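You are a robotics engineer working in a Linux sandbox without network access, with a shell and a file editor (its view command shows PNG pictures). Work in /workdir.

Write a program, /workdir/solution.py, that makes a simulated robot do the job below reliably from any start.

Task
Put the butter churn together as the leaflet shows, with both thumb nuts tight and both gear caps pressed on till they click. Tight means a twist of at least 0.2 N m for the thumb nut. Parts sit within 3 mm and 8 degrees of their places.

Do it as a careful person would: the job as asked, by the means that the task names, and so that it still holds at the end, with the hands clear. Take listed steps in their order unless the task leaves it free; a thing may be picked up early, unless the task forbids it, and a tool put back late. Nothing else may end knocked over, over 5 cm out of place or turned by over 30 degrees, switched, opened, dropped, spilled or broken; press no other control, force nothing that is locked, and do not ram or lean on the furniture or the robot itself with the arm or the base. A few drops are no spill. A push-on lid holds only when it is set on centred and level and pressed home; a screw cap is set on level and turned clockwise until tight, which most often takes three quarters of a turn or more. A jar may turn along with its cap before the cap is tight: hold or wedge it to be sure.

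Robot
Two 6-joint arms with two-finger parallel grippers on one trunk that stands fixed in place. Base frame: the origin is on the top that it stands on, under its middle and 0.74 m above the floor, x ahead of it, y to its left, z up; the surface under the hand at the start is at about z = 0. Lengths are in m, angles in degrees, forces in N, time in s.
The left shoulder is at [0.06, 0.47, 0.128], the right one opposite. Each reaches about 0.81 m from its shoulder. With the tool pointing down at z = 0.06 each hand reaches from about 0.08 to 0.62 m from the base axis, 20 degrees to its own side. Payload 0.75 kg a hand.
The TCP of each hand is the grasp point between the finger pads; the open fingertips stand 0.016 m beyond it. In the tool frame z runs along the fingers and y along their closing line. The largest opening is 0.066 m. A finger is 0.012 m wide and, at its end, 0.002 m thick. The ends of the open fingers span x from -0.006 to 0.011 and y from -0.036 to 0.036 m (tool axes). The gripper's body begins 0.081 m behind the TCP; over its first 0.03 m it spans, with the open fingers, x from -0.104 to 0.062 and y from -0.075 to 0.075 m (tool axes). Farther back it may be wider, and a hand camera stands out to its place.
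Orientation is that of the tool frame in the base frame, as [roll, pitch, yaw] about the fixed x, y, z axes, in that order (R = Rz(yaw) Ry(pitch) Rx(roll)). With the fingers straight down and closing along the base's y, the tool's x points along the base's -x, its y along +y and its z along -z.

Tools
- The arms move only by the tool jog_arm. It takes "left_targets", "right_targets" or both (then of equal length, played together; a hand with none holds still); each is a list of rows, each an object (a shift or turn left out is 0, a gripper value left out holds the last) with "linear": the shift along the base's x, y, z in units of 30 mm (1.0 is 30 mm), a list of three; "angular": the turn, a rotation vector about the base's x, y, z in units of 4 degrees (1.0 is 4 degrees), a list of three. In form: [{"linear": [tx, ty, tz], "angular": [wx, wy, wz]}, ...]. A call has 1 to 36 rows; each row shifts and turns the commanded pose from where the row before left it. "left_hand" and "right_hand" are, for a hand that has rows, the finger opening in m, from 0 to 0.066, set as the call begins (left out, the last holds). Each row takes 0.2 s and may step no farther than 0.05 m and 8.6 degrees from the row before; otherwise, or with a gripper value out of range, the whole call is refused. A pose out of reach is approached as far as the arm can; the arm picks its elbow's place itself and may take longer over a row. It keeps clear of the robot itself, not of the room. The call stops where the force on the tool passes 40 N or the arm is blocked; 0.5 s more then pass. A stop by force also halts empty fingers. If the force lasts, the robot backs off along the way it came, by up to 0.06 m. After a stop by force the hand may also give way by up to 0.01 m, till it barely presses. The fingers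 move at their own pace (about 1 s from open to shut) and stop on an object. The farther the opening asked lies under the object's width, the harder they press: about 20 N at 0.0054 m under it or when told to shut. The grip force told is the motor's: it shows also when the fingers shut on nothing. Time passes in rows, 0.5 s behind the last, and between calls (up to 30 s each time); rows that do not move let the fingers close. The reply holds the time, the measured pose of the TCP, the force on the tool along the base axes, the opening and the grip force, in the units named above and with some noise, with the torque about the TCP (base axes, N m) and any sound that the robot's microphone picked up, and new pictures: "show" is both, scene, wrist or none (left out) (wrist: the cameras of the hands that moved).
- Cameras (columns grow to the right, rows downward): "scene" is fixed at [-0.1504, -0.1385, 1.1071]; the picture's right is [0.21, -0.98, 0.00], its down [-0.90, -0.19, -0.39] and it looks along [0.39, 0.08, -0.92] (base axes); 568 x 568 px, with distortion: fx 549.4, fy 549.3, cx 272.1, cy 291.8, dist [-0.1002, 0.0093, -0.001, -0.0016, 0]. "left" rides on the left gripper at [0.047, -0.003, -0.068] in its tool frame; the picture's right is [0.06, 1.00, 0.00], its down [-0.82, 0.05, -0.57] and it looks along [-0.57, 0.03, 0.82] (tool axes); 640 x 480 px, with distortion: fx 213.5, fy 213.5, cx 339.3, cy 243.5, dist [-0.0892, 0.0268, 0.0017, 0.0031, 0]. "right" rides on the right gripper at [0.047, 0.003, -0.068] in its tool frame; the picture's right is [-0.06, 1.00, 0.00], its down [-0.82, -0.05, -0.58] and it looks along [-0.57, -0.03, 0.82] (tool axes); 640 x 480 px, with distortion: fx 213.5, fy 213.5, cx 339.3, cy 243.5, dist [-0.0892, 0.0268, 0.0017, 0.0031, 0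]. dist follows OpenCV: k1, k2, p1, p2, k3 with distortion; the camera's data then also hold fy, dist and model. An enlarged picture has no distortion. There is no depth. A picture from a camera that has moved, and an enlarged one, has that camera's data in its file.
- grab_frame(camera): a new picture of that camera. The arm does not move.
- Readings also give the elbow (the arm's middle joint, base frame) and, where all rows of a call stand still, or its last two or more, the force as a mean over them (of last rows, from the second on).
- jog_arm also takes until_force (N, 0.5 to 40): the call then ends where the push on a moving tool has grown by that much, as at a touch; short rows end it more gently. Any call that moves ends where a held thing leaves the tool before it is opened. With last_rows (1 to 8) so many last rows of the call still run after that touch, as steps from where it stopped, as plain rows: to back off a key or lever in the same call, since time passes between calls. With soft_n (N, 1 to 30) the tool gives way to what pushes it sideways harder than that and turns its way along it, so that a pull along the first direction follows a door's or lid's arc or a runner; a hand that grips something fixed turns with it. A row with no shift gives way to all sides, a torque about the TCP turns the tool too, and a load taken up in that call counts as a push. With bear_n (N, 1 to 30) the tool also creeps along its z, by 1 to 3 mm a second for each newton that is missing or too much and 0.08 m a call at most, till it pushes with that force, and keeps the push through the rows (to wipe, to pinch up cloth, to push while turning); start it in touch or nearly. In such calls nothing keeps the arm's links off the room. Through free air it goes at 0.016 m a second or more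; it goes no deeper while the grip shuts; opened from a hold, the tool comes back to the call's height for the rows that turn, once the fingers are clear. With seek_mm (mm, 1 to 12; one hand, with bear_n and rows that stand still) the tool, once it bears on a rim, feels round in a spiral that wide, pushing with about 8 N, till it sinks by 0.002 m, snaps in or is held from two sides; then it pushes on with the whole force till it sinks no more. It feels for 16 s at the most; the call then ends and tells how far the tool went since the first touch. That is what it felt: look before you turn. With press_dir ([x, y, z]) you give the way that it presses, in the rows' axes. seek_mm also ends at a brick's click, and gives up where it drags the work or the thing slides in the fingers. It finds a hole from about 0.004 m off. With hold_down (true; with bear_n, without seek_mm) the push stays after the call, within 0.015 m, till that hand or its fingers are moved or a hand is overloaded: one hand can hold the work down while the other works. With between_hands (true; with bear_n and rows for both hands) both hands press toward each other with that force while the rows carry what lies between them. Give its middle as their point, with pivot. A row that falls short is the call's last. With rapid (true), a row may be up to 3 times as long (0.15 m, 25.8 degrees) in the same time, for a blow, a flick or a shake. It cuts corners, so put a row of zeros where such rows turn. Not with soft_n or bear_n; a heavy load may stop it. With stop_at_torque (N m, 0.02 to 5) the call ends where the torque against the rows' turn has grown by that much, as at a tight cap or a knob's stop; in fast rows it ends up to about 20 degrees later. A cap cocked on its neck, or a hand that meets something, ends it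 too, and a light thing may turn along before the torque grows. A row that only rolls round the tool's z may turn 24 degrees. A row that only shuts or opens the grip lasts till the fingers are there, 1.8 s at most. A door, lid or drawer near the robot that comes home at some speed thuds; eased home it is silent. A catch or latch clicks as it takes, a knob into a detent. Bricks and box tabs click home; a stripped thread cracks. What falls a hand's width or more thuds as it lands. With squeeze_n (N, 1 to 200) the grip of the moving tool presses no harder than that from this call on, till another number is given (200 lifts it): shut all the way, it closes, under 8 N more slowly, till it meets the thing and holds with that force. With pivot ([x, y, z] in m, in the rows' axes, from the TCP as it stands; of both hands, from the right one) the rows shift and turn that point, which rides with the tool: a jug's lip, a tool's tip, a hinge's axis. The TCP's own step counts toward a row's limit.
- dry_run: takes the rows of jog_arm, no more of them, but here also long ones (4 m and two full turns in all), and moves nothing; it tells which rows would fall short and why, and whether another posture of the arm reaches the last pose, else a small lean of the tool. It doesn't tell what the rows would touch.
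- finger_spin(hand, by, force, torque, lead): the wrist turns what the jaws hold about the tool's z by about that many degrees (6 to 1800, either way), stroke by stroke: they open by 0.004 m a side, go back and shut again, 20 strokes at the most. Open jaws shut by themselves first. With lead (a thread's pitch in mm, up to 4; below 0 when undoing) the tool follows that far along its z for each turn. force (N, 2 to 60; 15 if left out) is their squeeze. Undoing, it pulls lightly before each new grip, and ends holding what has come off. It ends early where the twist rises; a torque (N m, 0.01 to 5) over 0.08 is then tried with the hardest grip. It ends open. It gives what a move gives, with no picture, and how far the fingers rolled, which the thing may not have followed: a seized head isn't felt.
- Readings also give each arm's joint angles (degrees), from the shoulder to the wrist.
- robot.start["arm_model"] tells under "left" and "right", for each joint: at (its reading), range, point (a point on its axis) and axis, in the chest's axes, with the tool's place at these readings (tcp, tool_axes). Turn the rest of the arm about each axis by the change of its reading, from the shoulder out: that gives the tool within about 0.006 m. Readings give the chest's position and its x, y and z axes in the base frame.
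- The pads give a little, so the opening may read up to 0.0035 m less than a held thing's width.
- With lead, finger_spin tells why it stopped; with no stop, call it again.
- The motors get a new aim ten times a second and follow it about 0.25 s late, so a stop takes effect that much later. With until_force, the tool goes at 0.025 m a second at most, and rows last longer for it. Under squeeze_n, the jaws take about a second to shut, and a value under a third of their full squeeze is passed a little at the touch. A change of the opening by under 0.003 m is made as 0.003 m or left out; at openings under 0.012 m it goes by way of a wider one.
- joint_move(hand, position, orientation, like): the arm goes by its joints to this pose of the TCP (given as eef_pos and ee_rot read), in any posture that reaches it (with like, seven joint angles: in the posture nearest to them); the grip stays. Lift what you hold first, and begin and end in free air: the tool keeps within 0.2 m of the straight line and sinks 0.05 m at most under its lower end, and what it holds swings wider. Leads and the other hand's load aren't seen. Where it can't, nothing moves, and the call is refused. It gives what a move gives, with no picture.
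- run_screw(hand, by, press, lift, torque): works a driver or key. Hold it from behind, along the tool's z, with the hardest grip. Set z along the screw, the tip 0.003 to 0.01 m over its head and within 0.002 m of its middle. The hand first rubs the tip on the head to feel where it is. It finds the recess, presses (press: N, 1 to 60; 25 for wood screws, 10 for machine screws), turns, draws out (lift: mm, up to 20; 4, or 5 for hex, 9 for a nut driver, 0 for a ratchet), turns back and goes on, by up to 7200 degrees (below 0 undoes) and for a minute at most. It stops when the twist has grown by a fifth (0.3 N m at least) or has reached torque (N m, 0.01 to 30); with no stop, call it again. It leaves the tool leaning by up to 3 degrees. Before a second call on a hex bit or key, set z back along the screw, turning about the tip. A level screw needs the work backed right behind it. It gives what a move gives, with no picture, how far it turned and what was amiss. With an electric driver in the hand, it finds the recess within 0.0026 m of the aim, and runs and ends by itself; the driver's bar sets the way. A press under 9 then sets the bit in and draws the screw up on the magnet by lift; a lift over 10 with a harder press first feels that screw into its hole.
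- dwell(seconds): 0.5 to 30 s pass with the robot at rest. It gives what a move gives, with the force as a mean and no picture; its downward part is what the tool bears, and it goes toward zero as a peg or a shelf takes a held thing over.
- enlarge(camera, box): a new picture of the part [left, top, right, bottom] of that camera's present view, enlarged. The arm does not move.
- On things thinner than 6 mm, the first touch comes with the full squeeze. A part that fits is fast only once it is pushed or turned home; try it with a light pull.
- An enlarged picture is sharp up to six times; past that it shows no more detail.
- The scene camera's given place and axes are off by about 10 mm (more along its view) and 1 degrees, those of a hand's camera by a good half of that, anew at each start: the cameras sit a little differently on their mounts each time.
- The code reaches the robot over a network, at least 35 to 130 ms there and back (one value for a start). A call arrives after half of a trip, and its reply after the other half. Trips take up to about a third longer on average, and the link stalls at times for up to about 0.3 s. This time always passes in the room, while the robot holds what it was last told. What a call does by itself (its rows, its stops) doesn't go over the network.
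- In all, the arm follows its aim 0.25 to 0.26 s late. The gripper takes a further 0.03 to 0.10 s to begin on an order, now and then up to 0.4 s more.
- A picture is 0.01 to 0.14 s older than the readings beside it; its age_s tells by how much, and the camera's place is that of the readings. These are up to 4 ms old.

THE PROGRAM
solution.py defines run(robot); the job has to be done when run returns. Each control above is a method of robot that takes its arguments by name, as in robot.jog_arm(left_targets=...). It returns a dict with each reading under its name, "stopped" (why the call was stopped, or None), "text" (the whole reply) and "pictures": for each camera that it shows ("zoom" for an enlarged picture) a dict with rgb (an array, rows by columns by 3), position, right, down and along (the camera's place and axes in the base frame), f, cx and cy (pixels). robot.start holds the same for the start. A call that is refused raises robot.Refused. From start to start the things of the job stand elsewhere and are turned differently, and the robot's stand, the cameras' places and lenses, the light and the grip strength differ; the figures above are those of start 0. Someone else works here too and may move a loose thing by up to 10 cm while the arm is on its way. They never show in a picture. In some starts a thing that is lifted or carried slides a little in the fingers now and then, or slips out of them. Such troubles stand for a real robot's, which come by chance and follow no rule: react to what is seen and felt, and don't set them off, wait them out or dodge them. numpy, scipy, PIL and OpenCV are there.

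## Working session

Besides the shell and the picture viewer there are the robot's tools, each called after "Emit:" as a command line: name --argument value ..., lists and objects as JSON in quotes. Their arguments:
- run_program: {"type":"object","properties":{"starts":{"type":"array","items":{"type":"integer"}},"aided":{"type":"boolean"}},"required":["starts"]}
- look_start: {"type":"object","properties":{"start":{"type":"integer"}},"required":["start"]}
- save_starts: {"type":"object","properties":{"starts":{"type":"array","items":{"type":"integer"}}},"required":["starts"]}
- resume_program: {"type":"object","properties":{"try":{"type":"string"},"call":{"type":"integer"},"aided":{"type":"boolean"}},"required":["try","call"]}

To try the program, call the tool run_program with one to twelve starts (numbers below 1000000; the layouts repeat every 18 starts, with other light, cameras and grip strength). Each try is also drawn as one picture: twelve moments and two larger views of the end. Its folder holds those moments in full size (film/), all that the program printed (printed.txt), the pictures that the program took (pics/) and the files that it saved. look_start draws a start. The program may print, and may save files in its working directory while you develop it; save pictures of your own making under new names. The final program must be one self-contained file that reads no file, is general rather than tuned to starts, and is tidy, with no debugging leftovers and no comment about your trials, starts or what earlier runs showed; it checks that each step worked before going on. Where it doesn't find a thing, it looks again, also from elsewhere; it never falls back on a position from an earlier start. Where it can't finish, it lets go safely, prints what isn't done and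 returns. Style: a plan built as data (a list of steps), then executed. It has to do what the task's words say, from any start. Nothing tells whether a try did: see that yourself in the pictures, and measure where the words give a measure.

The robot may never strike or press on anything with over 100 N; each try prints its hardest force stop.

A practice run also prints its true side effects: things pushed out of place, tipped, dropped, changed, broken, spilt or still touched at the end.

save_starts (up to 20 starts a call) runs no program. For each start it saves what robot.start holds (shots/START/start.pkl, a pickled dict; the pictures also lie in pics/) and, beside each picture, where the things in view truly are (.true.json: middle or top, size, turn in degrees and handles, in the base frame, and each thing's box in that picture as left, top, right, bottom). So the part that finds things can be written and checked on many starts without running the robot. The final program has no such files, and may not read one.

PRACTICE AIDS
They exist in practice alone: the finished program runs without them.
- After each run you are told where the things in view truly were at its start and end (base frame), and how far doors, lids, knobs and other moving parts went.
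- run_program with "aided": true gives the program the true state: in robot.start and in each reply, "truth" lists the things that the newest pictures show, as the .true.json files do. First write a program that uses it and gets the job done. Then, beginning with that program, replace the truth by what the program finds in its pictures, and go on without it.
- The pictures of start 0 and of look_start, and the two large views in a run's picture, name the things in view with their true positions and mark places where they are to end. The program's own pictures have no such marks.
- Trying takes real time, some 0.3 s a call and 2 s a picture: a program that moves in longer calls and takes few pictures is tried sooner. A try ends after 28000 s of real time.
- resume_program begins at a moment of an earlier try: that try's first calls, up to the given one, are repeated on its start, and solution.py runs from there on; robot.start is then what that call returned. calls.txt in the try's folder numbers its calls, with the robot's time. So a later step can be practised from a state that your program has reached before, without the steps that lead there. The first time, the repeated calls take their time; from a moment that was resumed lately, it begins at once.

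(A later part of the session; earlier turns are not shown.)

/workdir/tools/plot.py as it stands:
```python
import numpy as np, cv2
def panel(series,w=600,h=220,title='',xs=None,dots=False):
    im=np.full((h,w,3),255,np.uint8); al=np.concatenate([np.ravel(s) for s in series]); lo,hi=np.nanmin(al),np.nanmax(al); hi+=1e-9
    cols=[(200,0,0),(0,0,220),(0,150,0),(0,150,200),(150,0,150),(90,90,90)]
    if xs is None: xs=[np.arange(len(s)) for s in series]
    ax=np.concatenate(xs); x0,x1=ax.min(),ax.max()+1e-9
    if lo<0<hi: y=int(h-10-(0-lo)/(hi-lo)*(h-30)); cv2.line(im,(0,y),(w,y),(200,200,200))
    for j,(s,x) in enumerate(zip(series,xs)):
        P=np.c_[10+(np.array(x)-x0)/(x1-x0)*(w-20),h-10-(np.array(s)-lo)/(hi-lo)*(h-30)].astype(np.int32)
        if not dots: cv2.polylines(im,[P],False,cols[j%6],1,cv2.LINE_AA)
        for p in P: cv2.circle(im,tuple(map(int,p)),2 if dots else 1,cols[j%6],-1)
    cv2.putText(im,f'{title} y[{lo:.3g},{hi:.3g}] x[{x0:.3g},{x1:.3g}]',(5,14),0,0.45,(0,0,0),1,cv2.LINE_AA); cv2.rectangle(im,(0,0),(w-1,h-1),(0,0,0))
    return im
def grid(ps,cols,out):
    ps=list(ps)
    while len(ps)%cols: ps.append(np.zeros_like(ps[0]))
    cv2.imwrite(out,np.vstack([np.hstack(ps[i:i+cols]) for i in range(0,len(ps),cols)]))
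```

View /tmp/p.png

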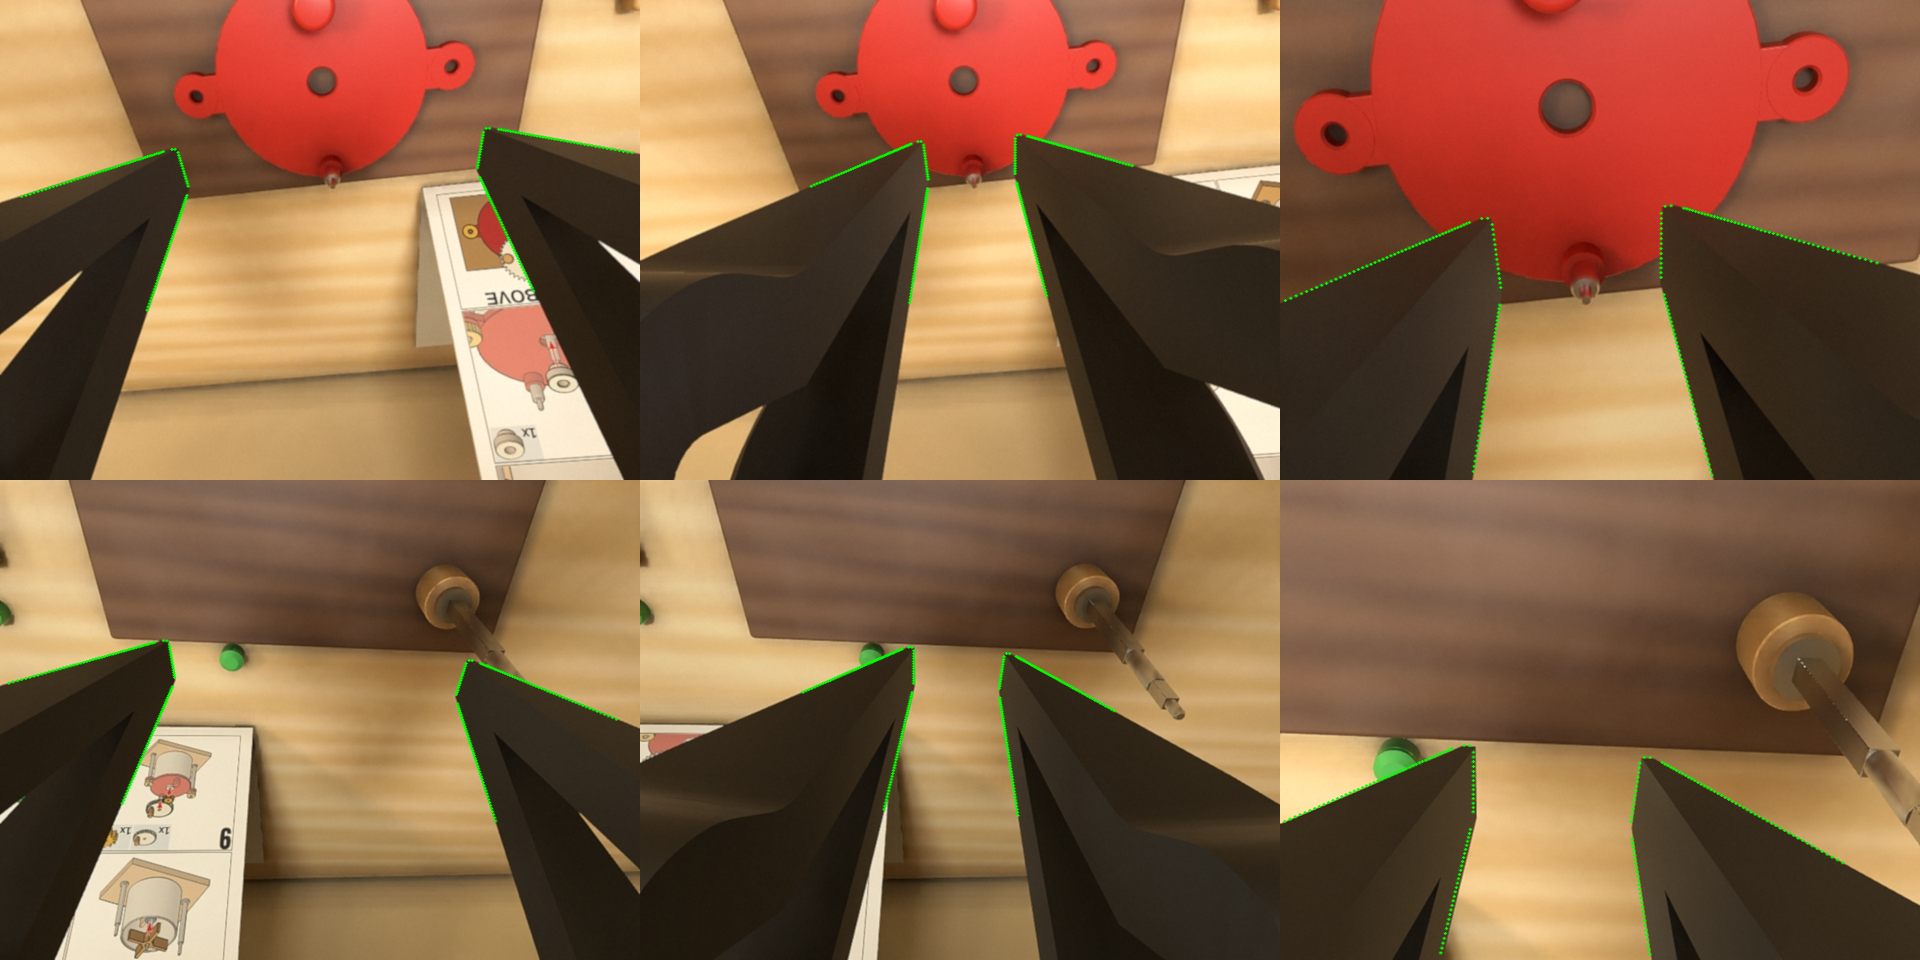

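```bash
cd /workdir && ls -la . src tools dev runs && cat src/00_head.py src/10_shape.py
```

```text
.:
total 48
drwxr-xr-x  9 agent agent 4096 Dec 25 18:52 .
drwxr-xr-x 22 root  root  4096 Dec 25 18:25 ..
drwxr-xr-x  2 agent agent 4096 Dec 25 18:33 dev
drwxr-xr-x  2 agent agent 4096 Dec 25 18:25 pics
drwxr-xr-x 14 agent agent 4096 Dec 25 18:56 runs
drwxr-xr-x 20 agent agent 4096 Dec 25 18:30 shots
-rw-r--r--  1 agent agent 4921 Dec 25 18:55 solution.py
drwxr-xr-x  2 agent agent 4096 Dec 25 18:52 src
drwxr-xr-x  3 agent agent 4096 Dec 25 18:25 start0
drwxr-xr-x  2 agent agent 4096 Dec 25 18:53 tools

dev:
total 12
drwxr-xr-x 2 agent agent 4096 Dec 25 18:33 .
drwxr-xr-x 9 agent agent 4096 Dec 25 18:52 ..
-rw-r--r-- 1 agent agent 2846 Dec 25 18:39 base0.py

runs:
total 56
drwxr-xr-x 14 agent agent 4096 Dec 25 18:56 .
drwxr-xr-x  9 agent agent 4096 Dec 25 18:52 ..
drwxr-xr-x  4 agent agent 4096 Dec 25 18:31 002_start0
drwxr-xr-x  4 agent agent 4096 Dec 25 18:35 003_start0
drwxr-xr-x  4 agent agent 4096 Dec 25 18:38 004_start0
drwxr-xr-x  4 agent agent 4096 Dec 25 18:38 004_start1
drwxr-xr-x  4 agent agent 4096 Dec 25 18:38 004_start2
drwxr-xr-x  4 agent agent 4096 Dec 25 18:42 005_start0
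drwxr-xr-x  4 agent agent 4096 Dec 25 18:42 005_start3
drwxr-xr-x  4 agent agent 4096 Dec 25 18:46 006_start0
drwxr-xr-x  4 agent agent 4096 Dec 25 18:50 007_start2
drwxr-xr-x  4 agent agent 4096 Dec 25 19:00 008_start0
drwxr-xr-x  4 agent agent 4096 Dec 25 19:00 008_start12
drwxr-xr-x  4 agent agent 4096 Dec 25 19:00 008_start8

src:
total 36
drwxr-xr-x 2 agent agent 4096 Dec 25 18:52 .
drwxr-xr-x 9 agent agent 4096 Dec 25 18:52 ..
-rw-r--r-- 1 agent agent 2422 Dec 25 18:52 00_head.py
-rw-r--r-- 1 agent agent 8701 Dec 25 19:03 10_shape.py
-rw-r--r-- 1 agent agent 9654 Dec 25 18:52 20_view.py

tools:
total 28
drwxr-xr-x 2 agent agent 4096 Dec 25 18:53 .
drwxr-xr-x 9 agent agent 4096 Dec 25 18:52 ..
-rw-r--r-- 1 agent agent 2852 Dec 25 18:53 bundle.py
-rw-r--r-- 1 agent agent 1084 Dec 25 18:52 lib.py
-rw-r--r-- 1 agent agent 3291 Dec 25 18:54 models0.py
-rw-r--r-- 1 agent agent  426 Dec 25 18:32 mont.py
-rw-r--r-- 1 agent agent 1153 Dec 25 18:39 plot.py
"""Assembles the butter churn as its leaflet shows.

Lengths are in mm and poses are 4 x 4 matrices. Every part has an edge model that is fitted to
enlarged pictures of the hand cameras: where it lies, how it sits in the fingers and whether it
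has gone home. The job itself is the list PLAN at the end of the file.
"""
from dataclasses import dataclass

import cv2
import numpy as np
from scipy.spatial.transform import Rotation

cv2.setNumThreads(1)


# ---------------------------------------------------------------- poses

X, Y, Z = np.eye(3)


def unit(v):
    v = np.asarray(v, float)
    return v / np.maximum(np.linalg.norm(v, axis=-1, keepdims=True), 1e-12)


def rotation(vector):
    """The rotation matrix of a rotation vector in radians."""
    return cv2.Rodrigues(np.asarray(vector, float))[0]


def rotation_vector(matrix):
    return Rotation.from_matrix(matrix[:3, :3]).as_rotvec()


def pose(position=(0, 0, 0), axes=None):
    result = np.eye(4)
    result[:3, 3] = position
    if axes is not None:
        result[:3, :3] = axes[:3, :3]
    return result


def shift(x=0.0, y=0.0, z=0.0):
    return pose((x, y, z))


def turn(axis, degrees):
    return pose(axes=rotation(unit(axis) * np.radians(degrees)))


def inverse(frame):
    return pose(-frame[:3, :3].T @ frame[:3, 3], frame[:3, :3].T)


def apply(frame, points):
    return np.asarray(points, float) @ frame[:3, :3].T + frame[:3, 3]


def moved(frame, step):
    """The frame after a step (shift, rotation vector) in its own axes."""
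    return frame @ pose(step[:3], rotation(step[3:]))


def difference(frame, other):
    """The step in the frame's own axes that leads to the other frame."""
    relative = inverse(frame) @ other
    return np.r_[relative[:3, 3], rotation_vector(relative)]


def angle_between(a, b):
    return np.degrees(np.arccos(np.clip(unit(a) @ unit(b), -1, 1)))


def swing(a, b):
    """The smallest turn that takes direction a to direction b."""
    axis = np.cross(a, b)
    return turn(axis if np.linalg.norm(axis) > 1e-9 else X, angle_between(a, b))


def heading(frame):
    return np.degrees(np.arctan2(frame[1, 0] - frame[0, 1], frame[0, 0] + frame[1, 1]))


def wrapped(degrees, period=360.0):
    return (degrees + period / 2) % period - period / 2


def polar(radius, degrees):
    angle = np.radians(degrees)
    return np.stack(np.broadcast_arrays(radius * np.cos(angle), radius * np.sin(angle)), -1)


# ---------------------------------------------------------------- edge models

class Shape:
    """A rigid thing: sample points on its edges, and the solids that may hide them.

    An edge sample holds the centre of its rounding, its tangent, the normals of its two faces,
    the radius of the rounding and a weight. A sample on a round flank has no face normals; the
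    sign of its radius tells which of the two outlines it stands for.
    """

    def __init__(self, spacing):
        self.spacing = spacing
        self.edges = np.zeros((0, 14))
        self.tubes = []
        self.prisms = []

    def _add(self, points, tangents, first, second, radius, weight):
        points, tangents, first, second = np.broadcast_arrays(points, tangents, first, second)
        centres = points - radius * (first + second) / (1 + np.sum(first * second, 1))[:, None]
        rest = np.tile([radius, weight], (len(points), 1))
        if weight > 0:
            self.edges = np.vstack([self.edges, np.hstack([centres, tangents, first, second, rest])])

    def _stations(self, length, least=1):
        count = max(least, int(round(length / self.spacing)))
        return (np.arange(count)[:, None] + 0.5) / count

    def turned(self, outer, inner=(), at=(0, 0), weight=1.0, solid=True):
        """A body of revolution from the bottom up: rows of radius, height[, rounding[, weight]]."""
        outer, inner = ([tuple(row) + (0.0, 1.0)[len(row) - 2:] for row in rows] for rows in (outer, inner))
        core = inner[::-1] or [(0, outer[-1][1], 0, 0), (0, outer[0][1], 0, 0)]
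        profile = np.array(outer + core, float)
        sides = np.roll(profile[:, :2], -1, 0) - profile[:, :2]
        normals = unit(sides[:, ::-1] * [1, -1])
        centre = np.r_[at, 0.0]
        for i, (radius, height, rounding, share) in enumerate(profile):
            around = 360 * self._stations(2 * np.pi * radius, 16)[:, 0]
            out = np.c_[polar(1, around), 0 * around]
            first, second = (out * n[0] + Z * n[1] for n in (normals[i - 1], normals[i]))
            self._add(centre + radius * out + height * Z, np.cross(Z, out), first, second, rounding, share * weight)
        for (r0, z0, *_), (r1, z1, *_) in zip(outer, outer[1:]):
            if z1 - z0 > 2.5 and abs(r1 - r0) < 0.2 * (z1 - z0):
                along = 0.1 + 0.8 * self._stations(z1 - z0, 2)
                for radius in (r0 + r1) / 2 * np.array([1, -1]):
                    self._add(centre + (z0 + along * (z1 - z0)) * Z, Z, 0 * Z, 0 * Z, radius, weight)
        levels = np.unique(profile[:, 1]) if solid else []
        for z0, z1 in zip(levels, levels[1:]):
            ends = [z0 + 1e-6, z1 - 1e-6]
            outside, bore = (np.interp(ends, *np.array(rows)[:, 1::-1].T) for rows in (outer, core[::-1]))
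            self.tubes.append((*at, z0, z1, outside.min(), bore.max()))
        return self

    def prism(self, loops, z0, z1, rounding=0.0, weight=1.0, upright=True):
        """Outlines drawn up from z0 to z1: the outer one counter-clockwise, holes clockwise."""
        walls = []
        for loop in loops:
            start = np.c_[loop, np.zeros(len(loop))]
            sides = np.roll(start, -1, 0) - start
            normals = unit(np.cross(sides, Z))
            walls.append(np.c_[start[:, :2], sides[:, :2]])
            for i, (corner, side, normal) in enumerate(zip(start, sides, normals)):
                length = np.linalg.norm(side)
                along = corner + side * (0.5 + (self._stations(length) - 0.5) * (1 - 2 * rounding / length))
                self._add(along + z1 * Z, unit(side), normal, Z, rounding, weight)
                self._add(along + z0 * Z, unit(side), normal, -Z, rounding, weight / 2)
                if upright and np.cross(normals[i - 1], normal)[2] > 0.5:
                    heights = z0 + (0.1 + 0.8 * self._stations(z1 - z0)) * (z1 - z0)
                    self._add(corner + heights * Z, Z, normals[i - 1], normal, rounding, weight)
        self.prisms.append((np.vstack(walls), z0, z1, rounding))
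        return self

    def wire(self, corners):
        """A line of edges that always shows as an outline."""
        for start, end in zip(np.array(corners[:-1], float), np.array(corners[1:], float)):
            along = 0.05 + 0.9 * self._stations(np.linalg.norm(end - start))
            self._add(start + along * (end - start), unit(end - start), 0 * Z, 0 * Z, 1e-6, 1.0)
        return self

    def joined(self, other, place=np.eye(4), weight=1.0):
        """This shape together with another that stands upright at the given place."""
        both = Shape(self.spacing)
        edges = other.edges.copy()
        edges[:, :12] = (edges[:, :12].reshape(-1, 3) @ place[:3, :3].T).reshape(-1, 12)
        edges[:, :3] += place[:3, 3]
        edges[:, 13] *= weight
        flat, (dx, dy, dz) = place[:2, :2], place[:3, 3]
        both.edges = np.vstack([self.edges, edges[edges[:, 13] > 0]])
        both.tubes = self.tubes + [(*(flat @ [x, y] + [dx, dy]), z0 + dz, z1 + dz, radius, bore)
                                   for x, y, z0, z1, radius, bore in other.tubes]
        both.prisms = self.prisms + [(np.c_[w[:, :2] @ flat.T + [dx, dy], w[:, 2:] @ flat.T], z0 + dz, z1 + dz, r)
                                     for w, z0, z1, r in other.prisms]
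        return both

    def hides(self, points, eye):
        """Which of the points lie behind or in a solid, seen from the eye (own frame)."""
        hidden = np.zeros(len(points), bool)
        rays = eye - points
        climb = np.where(np.abs(rays[:, 2]) < 1e-6, 1e-6, rays[:, 2])

        def within(z0, z1):
            ends = np.clip(np.sort((np.array([[z0], [z1]]) - points[:, 2]) / climb, 0), 0, 1)
            which = np.flatnonzero((ends[1] > ends[0]) & ~hidden)
            first, last = (points[which, :2] + end[which, None] * rays[which, :2] for end in ends)
            return which, first, last - first

        for x, y, z0, z1, radius, bore in self.tubes:
            which, start, run = within(z0, z1)
            start = start - [x, y]
            share = np.clip(-np.sum(start * run, 1) / (np.sum(run * run, 1) + 1e-12), 0, 1)
            nearest = np.linalg.norm(start + share[:, None] * run, axis=1)
            farthest = np.maximum(np.linalg.norm(start, axis=1), np.linalg.norm(start + run, axis=1))
            hidden[which] = (nearest < radius) & (farthest > bore)
        for walls, z0, z1, _ in self.prisms:
            which, start, run = within(z0, z1)
            run = run + 1e-6
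            dx, dy = walls[:, 0] - start[:, :1], walls[:, 1] - start[:, 1:]
            across = run[:, :1] * walls[:, 3] - run[:, 1:] * walls[:, 2] + 1e-15
            on_ray = (dx * walls[:, 3] - dy * walls[:, 2]) / across
            on_wall = (dx * run[:, 1:] - dy * run[:, :1]) / across
            crossing = (on_wall >= 0) & (on_wall < 1) & (on_ray > 0)
            hidden[which] = (crossing & (on_ray < 1)).any(1) | (crossing.sum(1) % 2 == 1)
        return hidden

    def outline(self, eye):
        """The edges that show from the eye: points, tangents, outward normals, weights, and
        whether each is a silhouette."""
        centre, tangent, first, second = (self.edges[:, i:i + 3] for i in (0, 3, 6, 9))
        radius, weight = self.edges[:, 12:].T
        sight = unit(centre - eye)
        side = unit(np.cross(tangent, sight))
        middle = first + second
        flank = ~middle.any(1)
        facing = np.c_[np.sum(first * sight, 1), np.sum(second * sight, 1)] < 0
        contour = flank | (facing[:, 0] != facing[:, 1])
        side *= np.where(flank, np.sign(radius), np.sign(np.sum(side * middle, 1)))[:, None]
        outward = np.where(contour[:, None], side, unit(middle))
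        points = centre + np.abs(radius)[:, None] * outward
        weight = weight * np.where(contour, 1.0, np.where(radius > 0.45, 0.15, 0.6))
        shown = np.flatnonzero((flank | facing.any(1)) & (np.abs(np.sum(tangent * sight, 1)) < 0.98))
        clear = points + outward * np.where(flank, 0.2, 0.2 + 0.45 * radius)[:, None]
        shown = shown[~self.hides(clear[shown], eye)]
        return points[shown], tangent[shown], outward[shown], weight[shown], contour[shown]


def rectangle(length, width):
    return np.array([[1, -1], [1, 1], [-1, 1], [-1, -1]]) * [length / 2, width / 2]


def toothed(count, tooth):
    """The outline of a gear; a half tooth is given from the root up as radius and half width."""
    radius, half = np.array(tooth, float).T
    spread = np.degrees(np.arcsin(half / radius))
    angles = np.arange(count)[:, None] * 360 / count + np.r_[-spread, spread[::-1]]
    return polar(np.r_[radius, radius[::-1]], angles).reshape(-1, 2)
```

```bash
cd /workdir && cat src/20_view.py tools/lib.py tools/models0.py
```

```text
# ---------------------------------------------------------------- pictures and fitting

class View:
    """One picture with its lens; `frame` is the camera's pose."""

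    def __init__(self, picture, frame=None):
        self.rgb = picture["rgb"]
        self.height, self.width = self.rgb.shape[:2]
        self.focal = np.array([picture["f"], picture.get("fy", picture["f"])])
        self.centre = np.array([picture["cx"], picture["cy"]])
        self.distortion = np.array(picture.get("dist", np.zeros(5)), float)
        axes = np.c_[picture["right"], picture["down"], picture["along"]]
        self.frame = frame if frame is not None else pose(
            np.array(picture["position"]) * 1000, Rotation.from_matrix(axes).as_matrix())
        self.blurs = {}

    @property
    def eye(self):
        return self.frame[:3, 3]

    def blurred(self, sigma):
        if sigma not in self.blurs:
            self.blurs[sigma] = cv2.GaussianBlur(self.rgb.astype(np.float32), (0, 0), sigma)
        return self.blurs[sigma]

    def project(self, points):
        local = (np.asarray(points, float) - self.eye) @ self.frame[:3, :3]
        x, y = np.moveaxis(local[..., :2] / np.maximum(local[..., 2:], 1e-3), -1, 0)
        if self.distortion.any():
            k1, k2, p1, p2, k3 = self.distortion
            square = np.minimum(x * x + y * y, 8.0)
            gain = 1 + square * (k1 + square * (k2 + square * k3))
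            x, y = (x * gain + 2 * p1 * x * y + p2 * (square + 2 * x * x),
                    y * gain + 2 * p2 * x * y + p1 * (square + 2 * y * y))
        return np.stack([x, y], -1) * self.focal + self.centre

    def rays(self, pixels):
        flat = ((np.asarray(pixels, float) - self.centre) / self.focal).reshape(-1, 1, 2)
        if self.distortion.any():
            flat = cv2.undistortPointsIter(flat, np.eye(3), self.distortion, None, None, (3, 30, 1e-7))
        return unit(np.c_[flat[:, 0], np.ones(len(flat))]) @ self.frame[:3, :3].T

    def on_level(self, pixel, height):
        ray = self.rays(pixel)[0]
        return self.eye + ray * (height - self.eye[2]) / ray[2]

    def inside(self, pixels, margin=3):
        return np.all((pixels > margin) & (pixels < np.array([self.width, self.height]) - 1 - margin), -1)

    def colours(self, pixels, sigma=1.0):
        grid = np.asarray(pixels, np.float32)
        found = cv2.remap(self.blurred(sigma), grid.reshape(len(grid), -1, 2), None, cv2.INTER_LINEAR,
                          borderMode=cv2.BORDER_REPLICATE)
        return found.reshape(grid.shape[:-1] + (3,))

    def scale(self, point):
        """Pixels for each mm at that point."""
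        ray = unit(point - self.eye)
        return np.linalg.norm(self.project(point + unit(np.cross(ray, self.frame[:3, 1]))) - self.project(point))


class Trace:
    """The model's edges in one view, and the picture's edges that lie beside them."""

    def __init__(self, view, shape, place, screens=(), limit=500):
        self.view = view
        points, tangents, outward, weight, contour = shape.outline(apply(inverse(place), view.eye))
        world = apply(place, points)
        keep = np.flatnonzero(view.inside(view.project(world)))
        for screen, frame in screens:
            back = inverse(frame)
            keep = keep[~screen.hides(apply(back, world[keep]), apply(back, view.eye))]
        if len(keep) > limit:
            keep = keep[np.linspace(0, len(keep) - 1, limit).astype(int)]
        self.points, self.weight, self.contour = points[keep], weight[keep], contour[keep]
        self.pixels = view.project(world[keep])
        self.along = unit(view.project(apply(place, self.points + 0.1 * tangents[keep])) - self.pixels)
        self.normals = self.along[:, ::-1] * [1, -1]
        out = view.project(apply(place, self.points + 0.1 * outward[keep])) - self.pixels
        self.normals *= np.where(np.sum(out * self.normals, 1) < 0, -1, 1)[:, None]
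        self.offsets = self.strength = None

    def search(self, reach):
        """Finds the steps in colour across each edge, up to `reach` pixels to both sides."""
        pitch = max(1, int(reach / 7))
        stations = np.arange(-int(reach / pitch) - 2, int(reach / pitch) + 3) * pitch
        line = self.pixels[:, None] + stations[:, None] * self.normals[:, None]
        sigma = 0.8 * min(pitch, 3)
        profile = sum(self.view.colours(line + k * pitch * self.along[:, None], sigma) for k in (-1.5, 0, 1.5)) / 3
        slope = np.linalg.norm(profile[:, 2:] - profile[:, :-2], axis=2)
        before, here, after = slope[:, :-2], slope[:, 1:-1], slope[:, 2:]
        peak = (here > before) & (here >= after)
        self.offsets = stations[2:-2] + pitch * peak * (after - before) / (2 * (2 * here - before - after) + 1e-6)
        contrast = here / (np.linalg.norm(profile[:, 2:-2], axis=2) + 40)
        self.strength = peak * contrast ** 2 / (contrast ** 2 + 0.05 ** 2) * (0.75 + 0.25 * np.minimum(contrast / 0.3, 1))
        return self

    def pulls(self, place, width):
        """For each sample: how far the picture's edge lies off it, and how surely."""
        drift = np.sum((self.view.project(apply(place, self.points)) - self.pixels) * self.normals, 1)
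        gaps = self.offsets - drift[:, None]
        votes = self.strength * np.exp(-0.5 * (gaps / width) ** 2)
        total = votes.sum(1)
        return np.sum(votes * gaps, 1) / (total + 1e-9), total / (total + 0.15), votes.max(1)

    def jacobian(self, place):
        base = self.view.project(apply(place, self.points))
        slopes = np.stack([np.sum((self.view.project(apply(place, self.points + 0.01 * axis)) - base)
                                  * self.normals, 1) * 100 for axis in (X, Y, Z)], 1)
        return np.c_[slopes, np.cross(self.points, slopes)]


@dataclass
class Fit:
    place: np.ndarray
    score: float
    count: float
    information: np.ndarray


def firmness(across, along, tilt, spin):
    """The information matrix of a guess that is good to so many mm and degrees (own axes)."""
    return np.diag(np.r_[across, across, along, np.radians([tilt, tilt, spin])] ** -2.0)


def fit(views, shape, place, prior, reaches=(14, 7, 4, 3), screens=(), anchor=None):
    """Moves the shape till its edges lie on those of the pictures."""
    anchor = place if anchor is None else anchor
    score, count, information = 0.0, 0.0, np.zeros((6, 6))
    for reach in reaches:
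        traces = [Trace(view, shape, place, screens) for view in views]
        traces = [trace.search(reach) for trace in traces if len(trace.points)]
        if not traces:
            return Fit(place, 0.0, 0.0, np.zeros((6, 6)))
        slopes = np.vstack([trace.jacobian(place) for trace in traces])
        weight = np.concatenate([trace.weight for trace in traces])
        for width in reach * np.array([0.5, 0.45, 0.4, 0.35, 0.3]):
            gaps, trust, best = np.hstack([trace.pulls(place, width) for trace in traces])
            weighted = slopes.T * weight * trust / (4 * width ** 2)
            information = weighted @ slopes
            step = np.linalg.solve(information + prior, weighted @ gaps + prior @ difference(place, anchor))
            place = moved(place, step)
        count = weight.sum()
        score = weight @ best / count
    return Fit(place, score, count, information)


def slide(view, shape, place, reach, screens=(), keep=1):
    """Tries the shape at all shifts across the line of sight, up to `reach` mm; gives the best
    places, each with its score."""
    trace = Trace(view, shape, place, screens, limit=160)
    if len(trace.points) < 8:
        return []
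    middle = apply(place, trace.points.mean(0))
    scale = view.scale(middle)
    pitch = int(np.clip(round(np.ptp(trace.pixels, axis=0).max() / 60), 1, 4))
    span = int(min(reach * scale, 250) / pitch) + 1
    layers = edge_layers(view, pitch, span)
    total = np.zeros((2 * span + 1, 2 * span + 1), np.float32)
    kinds = np.round(np.arctan2(trace.normals[:, 1], trace.normals[:, 0]) / np.pi * len(layers)).astype(int)
    for (u, v), kind, weight in zip(np.round(trace.pixels / pitch).astype(int), kinds, trace.weight):
        total += weight * layers[kind % len(layers)][v:v + 2 * span + 1, u:u + 2 * span + 1]
    total /= trace.weight.sum()
    rows, columns = np.nonzero(total == cv2.dilate(total, np.ones((7, 7))))
    found = []
    for i in np.argsort(-total[rows, columns])[:keep]:
        ray = view.rays(view.project(middle) + (np.array([columns[i], rows[i]]) - span) * pitch)[0]
        offset = view.eye + ray * np.linalg.norm(middle - view.eye) - middle
        found.append((float(total[rows[i], columns[i]]), pose(offset) @ place))
    return found


def edge_layers(view, pitch, border):
    """For eight directions: how clearly the thinned picture has an edge across it nearby."""
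    if ("layers", pitch) not in view.blurs:
        image = view.blurred(0.8 * pitch)[::pitch, ::pitch]
        level = np.linalg.norm(image, axis=2) + 40
        du, dv = (cv2.Sobel(image, cv2.CV_32F, *order, scale=0.25) for order in ((1, 0), (0, 1)))
        uu, vv, uv = (np.sum(a * b, 2) / level ** 2 for a, b in ((du, du), (dv, dv), (du, dv)))
        power = uu + vv
        clarity = power / (power + 0.06 ** 2)
        layers = []
        for c, s in polar(1, np.arange(8) * 22.5).astype(np.float32):
            layer = clarity * ((c * c * uu + 2 * c * s * uv + s * s * vv) / (power + 1e-9)) ** 4
            layers.append(cv2.GaussianBlur(layer, (0, 0), 0.8) - 0.5 * cv2.blur(layer, (15, 15)))
        view.blurs["layers", pitch] = layers
    return [np.pad(layer, border + 1)[1:, 1:] for layer in view.blurs["layers", pitch]]
import glob, pickle, sys, json, os
sys.path.insert(0,'/workdir/tools')
from plot import *
for f in sorted(glob.glob('/workdir/src/*.py')): exec(compile(open(f).read(),f,'exec'))
np.set_printoptions(precision=2,suppress=True,linewidth=200)
def draw(view,items,screens=(),im=None,k=1):
    if im is None: im=cv2.resize(view.rgb[...,::-1].copy(),None,fx=k,fy=k,interpolation=cv2.INTER_CUBIC)
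    for j,(shape,place) in enumerate(items):
        t=Trace(view,shape,place,screens,limit=3000)
        for p,w,c in zip(t.pixels,t.weight,t.contour):
            cv2.circle(im,tuple(((p+0.5)*k*16-8).astype(int).tolist()),14,[(0,255,0),(255,0,255),(255,255,0)][j%3] if c else (0,255,255),-1,cv2.LINE_AA,4)
    return im
def label(im,s): cv2.putText(im,s,(3,14),0,0.5,(0,0,0),3); cv2.putText(im,s,(3,14),0,0.5,(255,255,255),1); return im
def crop(im,c,w,h,out=None):
    u,v=int(c[0]-w/2),int(c[1]-h/2); M=np.float32([[1,0,-u],[0,1,-v]]); im=cv2.warpAffine(im,M,(int(w),int(h)))
    return im if out is None else cv2.resize(im,out,interpolation=cv2.INTER_AREA if out[0]<w else cv2.INTER_CUBIC)
def spacer(r=11.8,b=6.2,h=14,c=1.1,o=0.5): return Shape(1.5).turned([(r-o,0,0,0),(r,o),(r,h-o),(r-o,h,0,.3)],[(b,0),(b,h-c),(b+c,h)])
def bushing(r=12.5,s=7.7,m=8,b=4.4,h=16,c=0.8,o=0.5): return Shape(1.5).turned([(s,0,.5),(s,m,0,0),(r,m),(r,h-o),(r-o,h,0,.3)],[(b,0),(b,h-c),(b+c,h)])
def cap(r=8.4,m=9,k=11,t=4.7,h=14): return Shape(1.0).turned([(r,0,.5),(r,k),(t,h)])
def nut(r=13.1,z0=2,h=14,b=3.2,c=1.2,o=0.6): return Shape(1.5).turned([(r-o,z0,0,0),(r,z0+o),(r,h-o),(r-o,h,0,.3)],[(b,z0),(b,h-c),(b+c,h)])
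def gear(r0=11.9,r1=15,r2=17.2,w0=1.9,w1=1.7,w2=0.7,h=12,s=6.6): return Shape(1.5).prism([toothed(12,[(r0,w0),(r1,w1),(r2,w2)]),rectangle(s,s)[::-1]],0,h,upright=False)
def wheel(r0=36.9,r1=40,r2=42.2,w0=2.1,w1=1.7,w2=0.7,h=12,b=5.2,e=25,k=8,t=46,f=4): return Shape(2.5).prism([toothed(32,[(r0,w0),(r1,w1),(r2,w2)]),polar(b,-np.arange(24)*15)],0,h,upright=False).turned([(k,h+1,f),(k,t,f)],at=(e,0))
def paddle(r=11,s=8.8,w=6,l=46,h=22,f=1,a=0,ha=22):
    sh=Shape(2.5).prism([polar(r,np.arange(24)*15),rectangle(s,s)[::-1]],0,h)
    for q in range(4): sh=sh.joined(Shape(2.5).prism([rectangle(l-8,w)+[(l+8)/2,0]],a,ha,f),turn(Z,90*q))
    return sh
def lid(r=63,h=6,e=80,er=11.5,eb=3.4,ec=1,b=8,bc=0.8,ky=-38,kr=10,kt=30,kf=3,ay=55,br=8,bt=14,ar=4.8,at=28,pr=2.3,pt=38,nw=16):
    sh=Shape(3).turned([(r,0),(r,h)],[(b,0),(b,h-bc),(b+bc,h)])
    for s in (1,-1):
        sh=sh.joined(Shape(2).turned([(er,0),(er,h)],[(eb,0),(eb,h-ec),(eb+ec,h)],at=(s*e,0)).prism([rectangle(14,nw)+[s*(e-14),0]],0,h))
    sh=sh.joined(Shape(2).turned([(kr-1,h),(kr-1,h+8,0,0),(kr,h+8,0,0),(kr,kt,kf)],at=(0,ky)))
    return sh.joined(Shape(1).turned([(br,h),(br,bt),(ar,bt),(ar,at,1),(pr,at),(pr,pt,1)],at=(0,ay)))
def stand(l=200,w=140,h=12,f=2.5,jr=58,jt=120,ji=55,br=11,b0=16,bt=38,bb=4.4,bc=2,e=80,fr=10,ft=15,pr=6,pt=120,sr=2.8,st=144):
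    sh=Shape(5).prism([rectangle(l,w)],0,h,f)
    sh.turned([(jr,h),(jr,jt)],[(ji,h+4),(ji,jt)],solid=False)
    sh=sh.joined(Shape(2).turned([(br,b0),(br,bt,.5)],[(bb,b0),(bb,bt-bc),(bb+bc,bt)]))
    for s in (1,-1): sh=sh.joined(Shape(2.5).turned([(fr,h),(fr,ft),(pr,ft),(pr,pt),(sr,pt),(sr,st,1)],at=(s*e,0)))
    return sh
def shaft(cr=10.5,c0=20,c1=23,s=8,z1=85,r=4,z2=107,s2=6,z3=120,pr=2.3,h=130,hr=14):
    sh=Shape(1.5).turned([(hr,-4),(hr,c0,2)]).turned([(cr,c0),(cr,c1)]).prism([rectangle(s,s)],c1,z1).turned([(r,z1),(r,z2,.5)]).prism([rectangle(s2,s2)],z2,z3).turned([(pr,z3),(pr,h,1)])
    return sh
def wheel(r0=37.15,r1=40,r2=42.4,w0=1.9,w1=1.6,w2=0.7,h=12,b=5.35,e=24,ph=0,k=8.5,k0=8.2,t=46,f=3,m=20,n=5.5): return Shape(2.5).prism([toothed(32,[(r0,w0),(r1,w1),(r2,w2)]),polar(b,-np.arange(24)*15)],0,h,upright=False).turned([(n,h),(n,m-3,0,0),(k0,m,2),(k,t,f)],at=(e,ph))
def lid(r=63.3,h=7,e=78,er=13.3,eb=3.6,ec=1,b=8.4,bc=0.8,ky=-40.5,kr=11,kt=30,kf=3,ay=55.4,br=8,bt=16,ar=5,at=29,pr=2.2,pt=38,nw=22.6):
    sh=Shape(3).turned([(r,0),(r,h,.7)],[(b,0),(b,h-bc),(b+bc,h)])
    for s in (1,-1):
        sh=sh.joined(Shape(2).turned([(er,0),(er,h,.5)],[(eb,0),(eb,h-ec),(eb+ec,h)],at=(s*e,0)).prism([rectangle(14,nw)+[s*(e-14),0]],0,h-.3))
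    sh=sh.joined(Shape(2).turned([(kr-1,h),(kr-1,h+8,0,0),(kr,h+8,0,0),(kr,kt,kf)],at=(0,ky)))
    return sh.joined(Shape(1).turned([(br,h),(br,bt),(ar,bt),(ar,at,1),(pr,at),(pr,pt,1)],at=(0,ay)))
```

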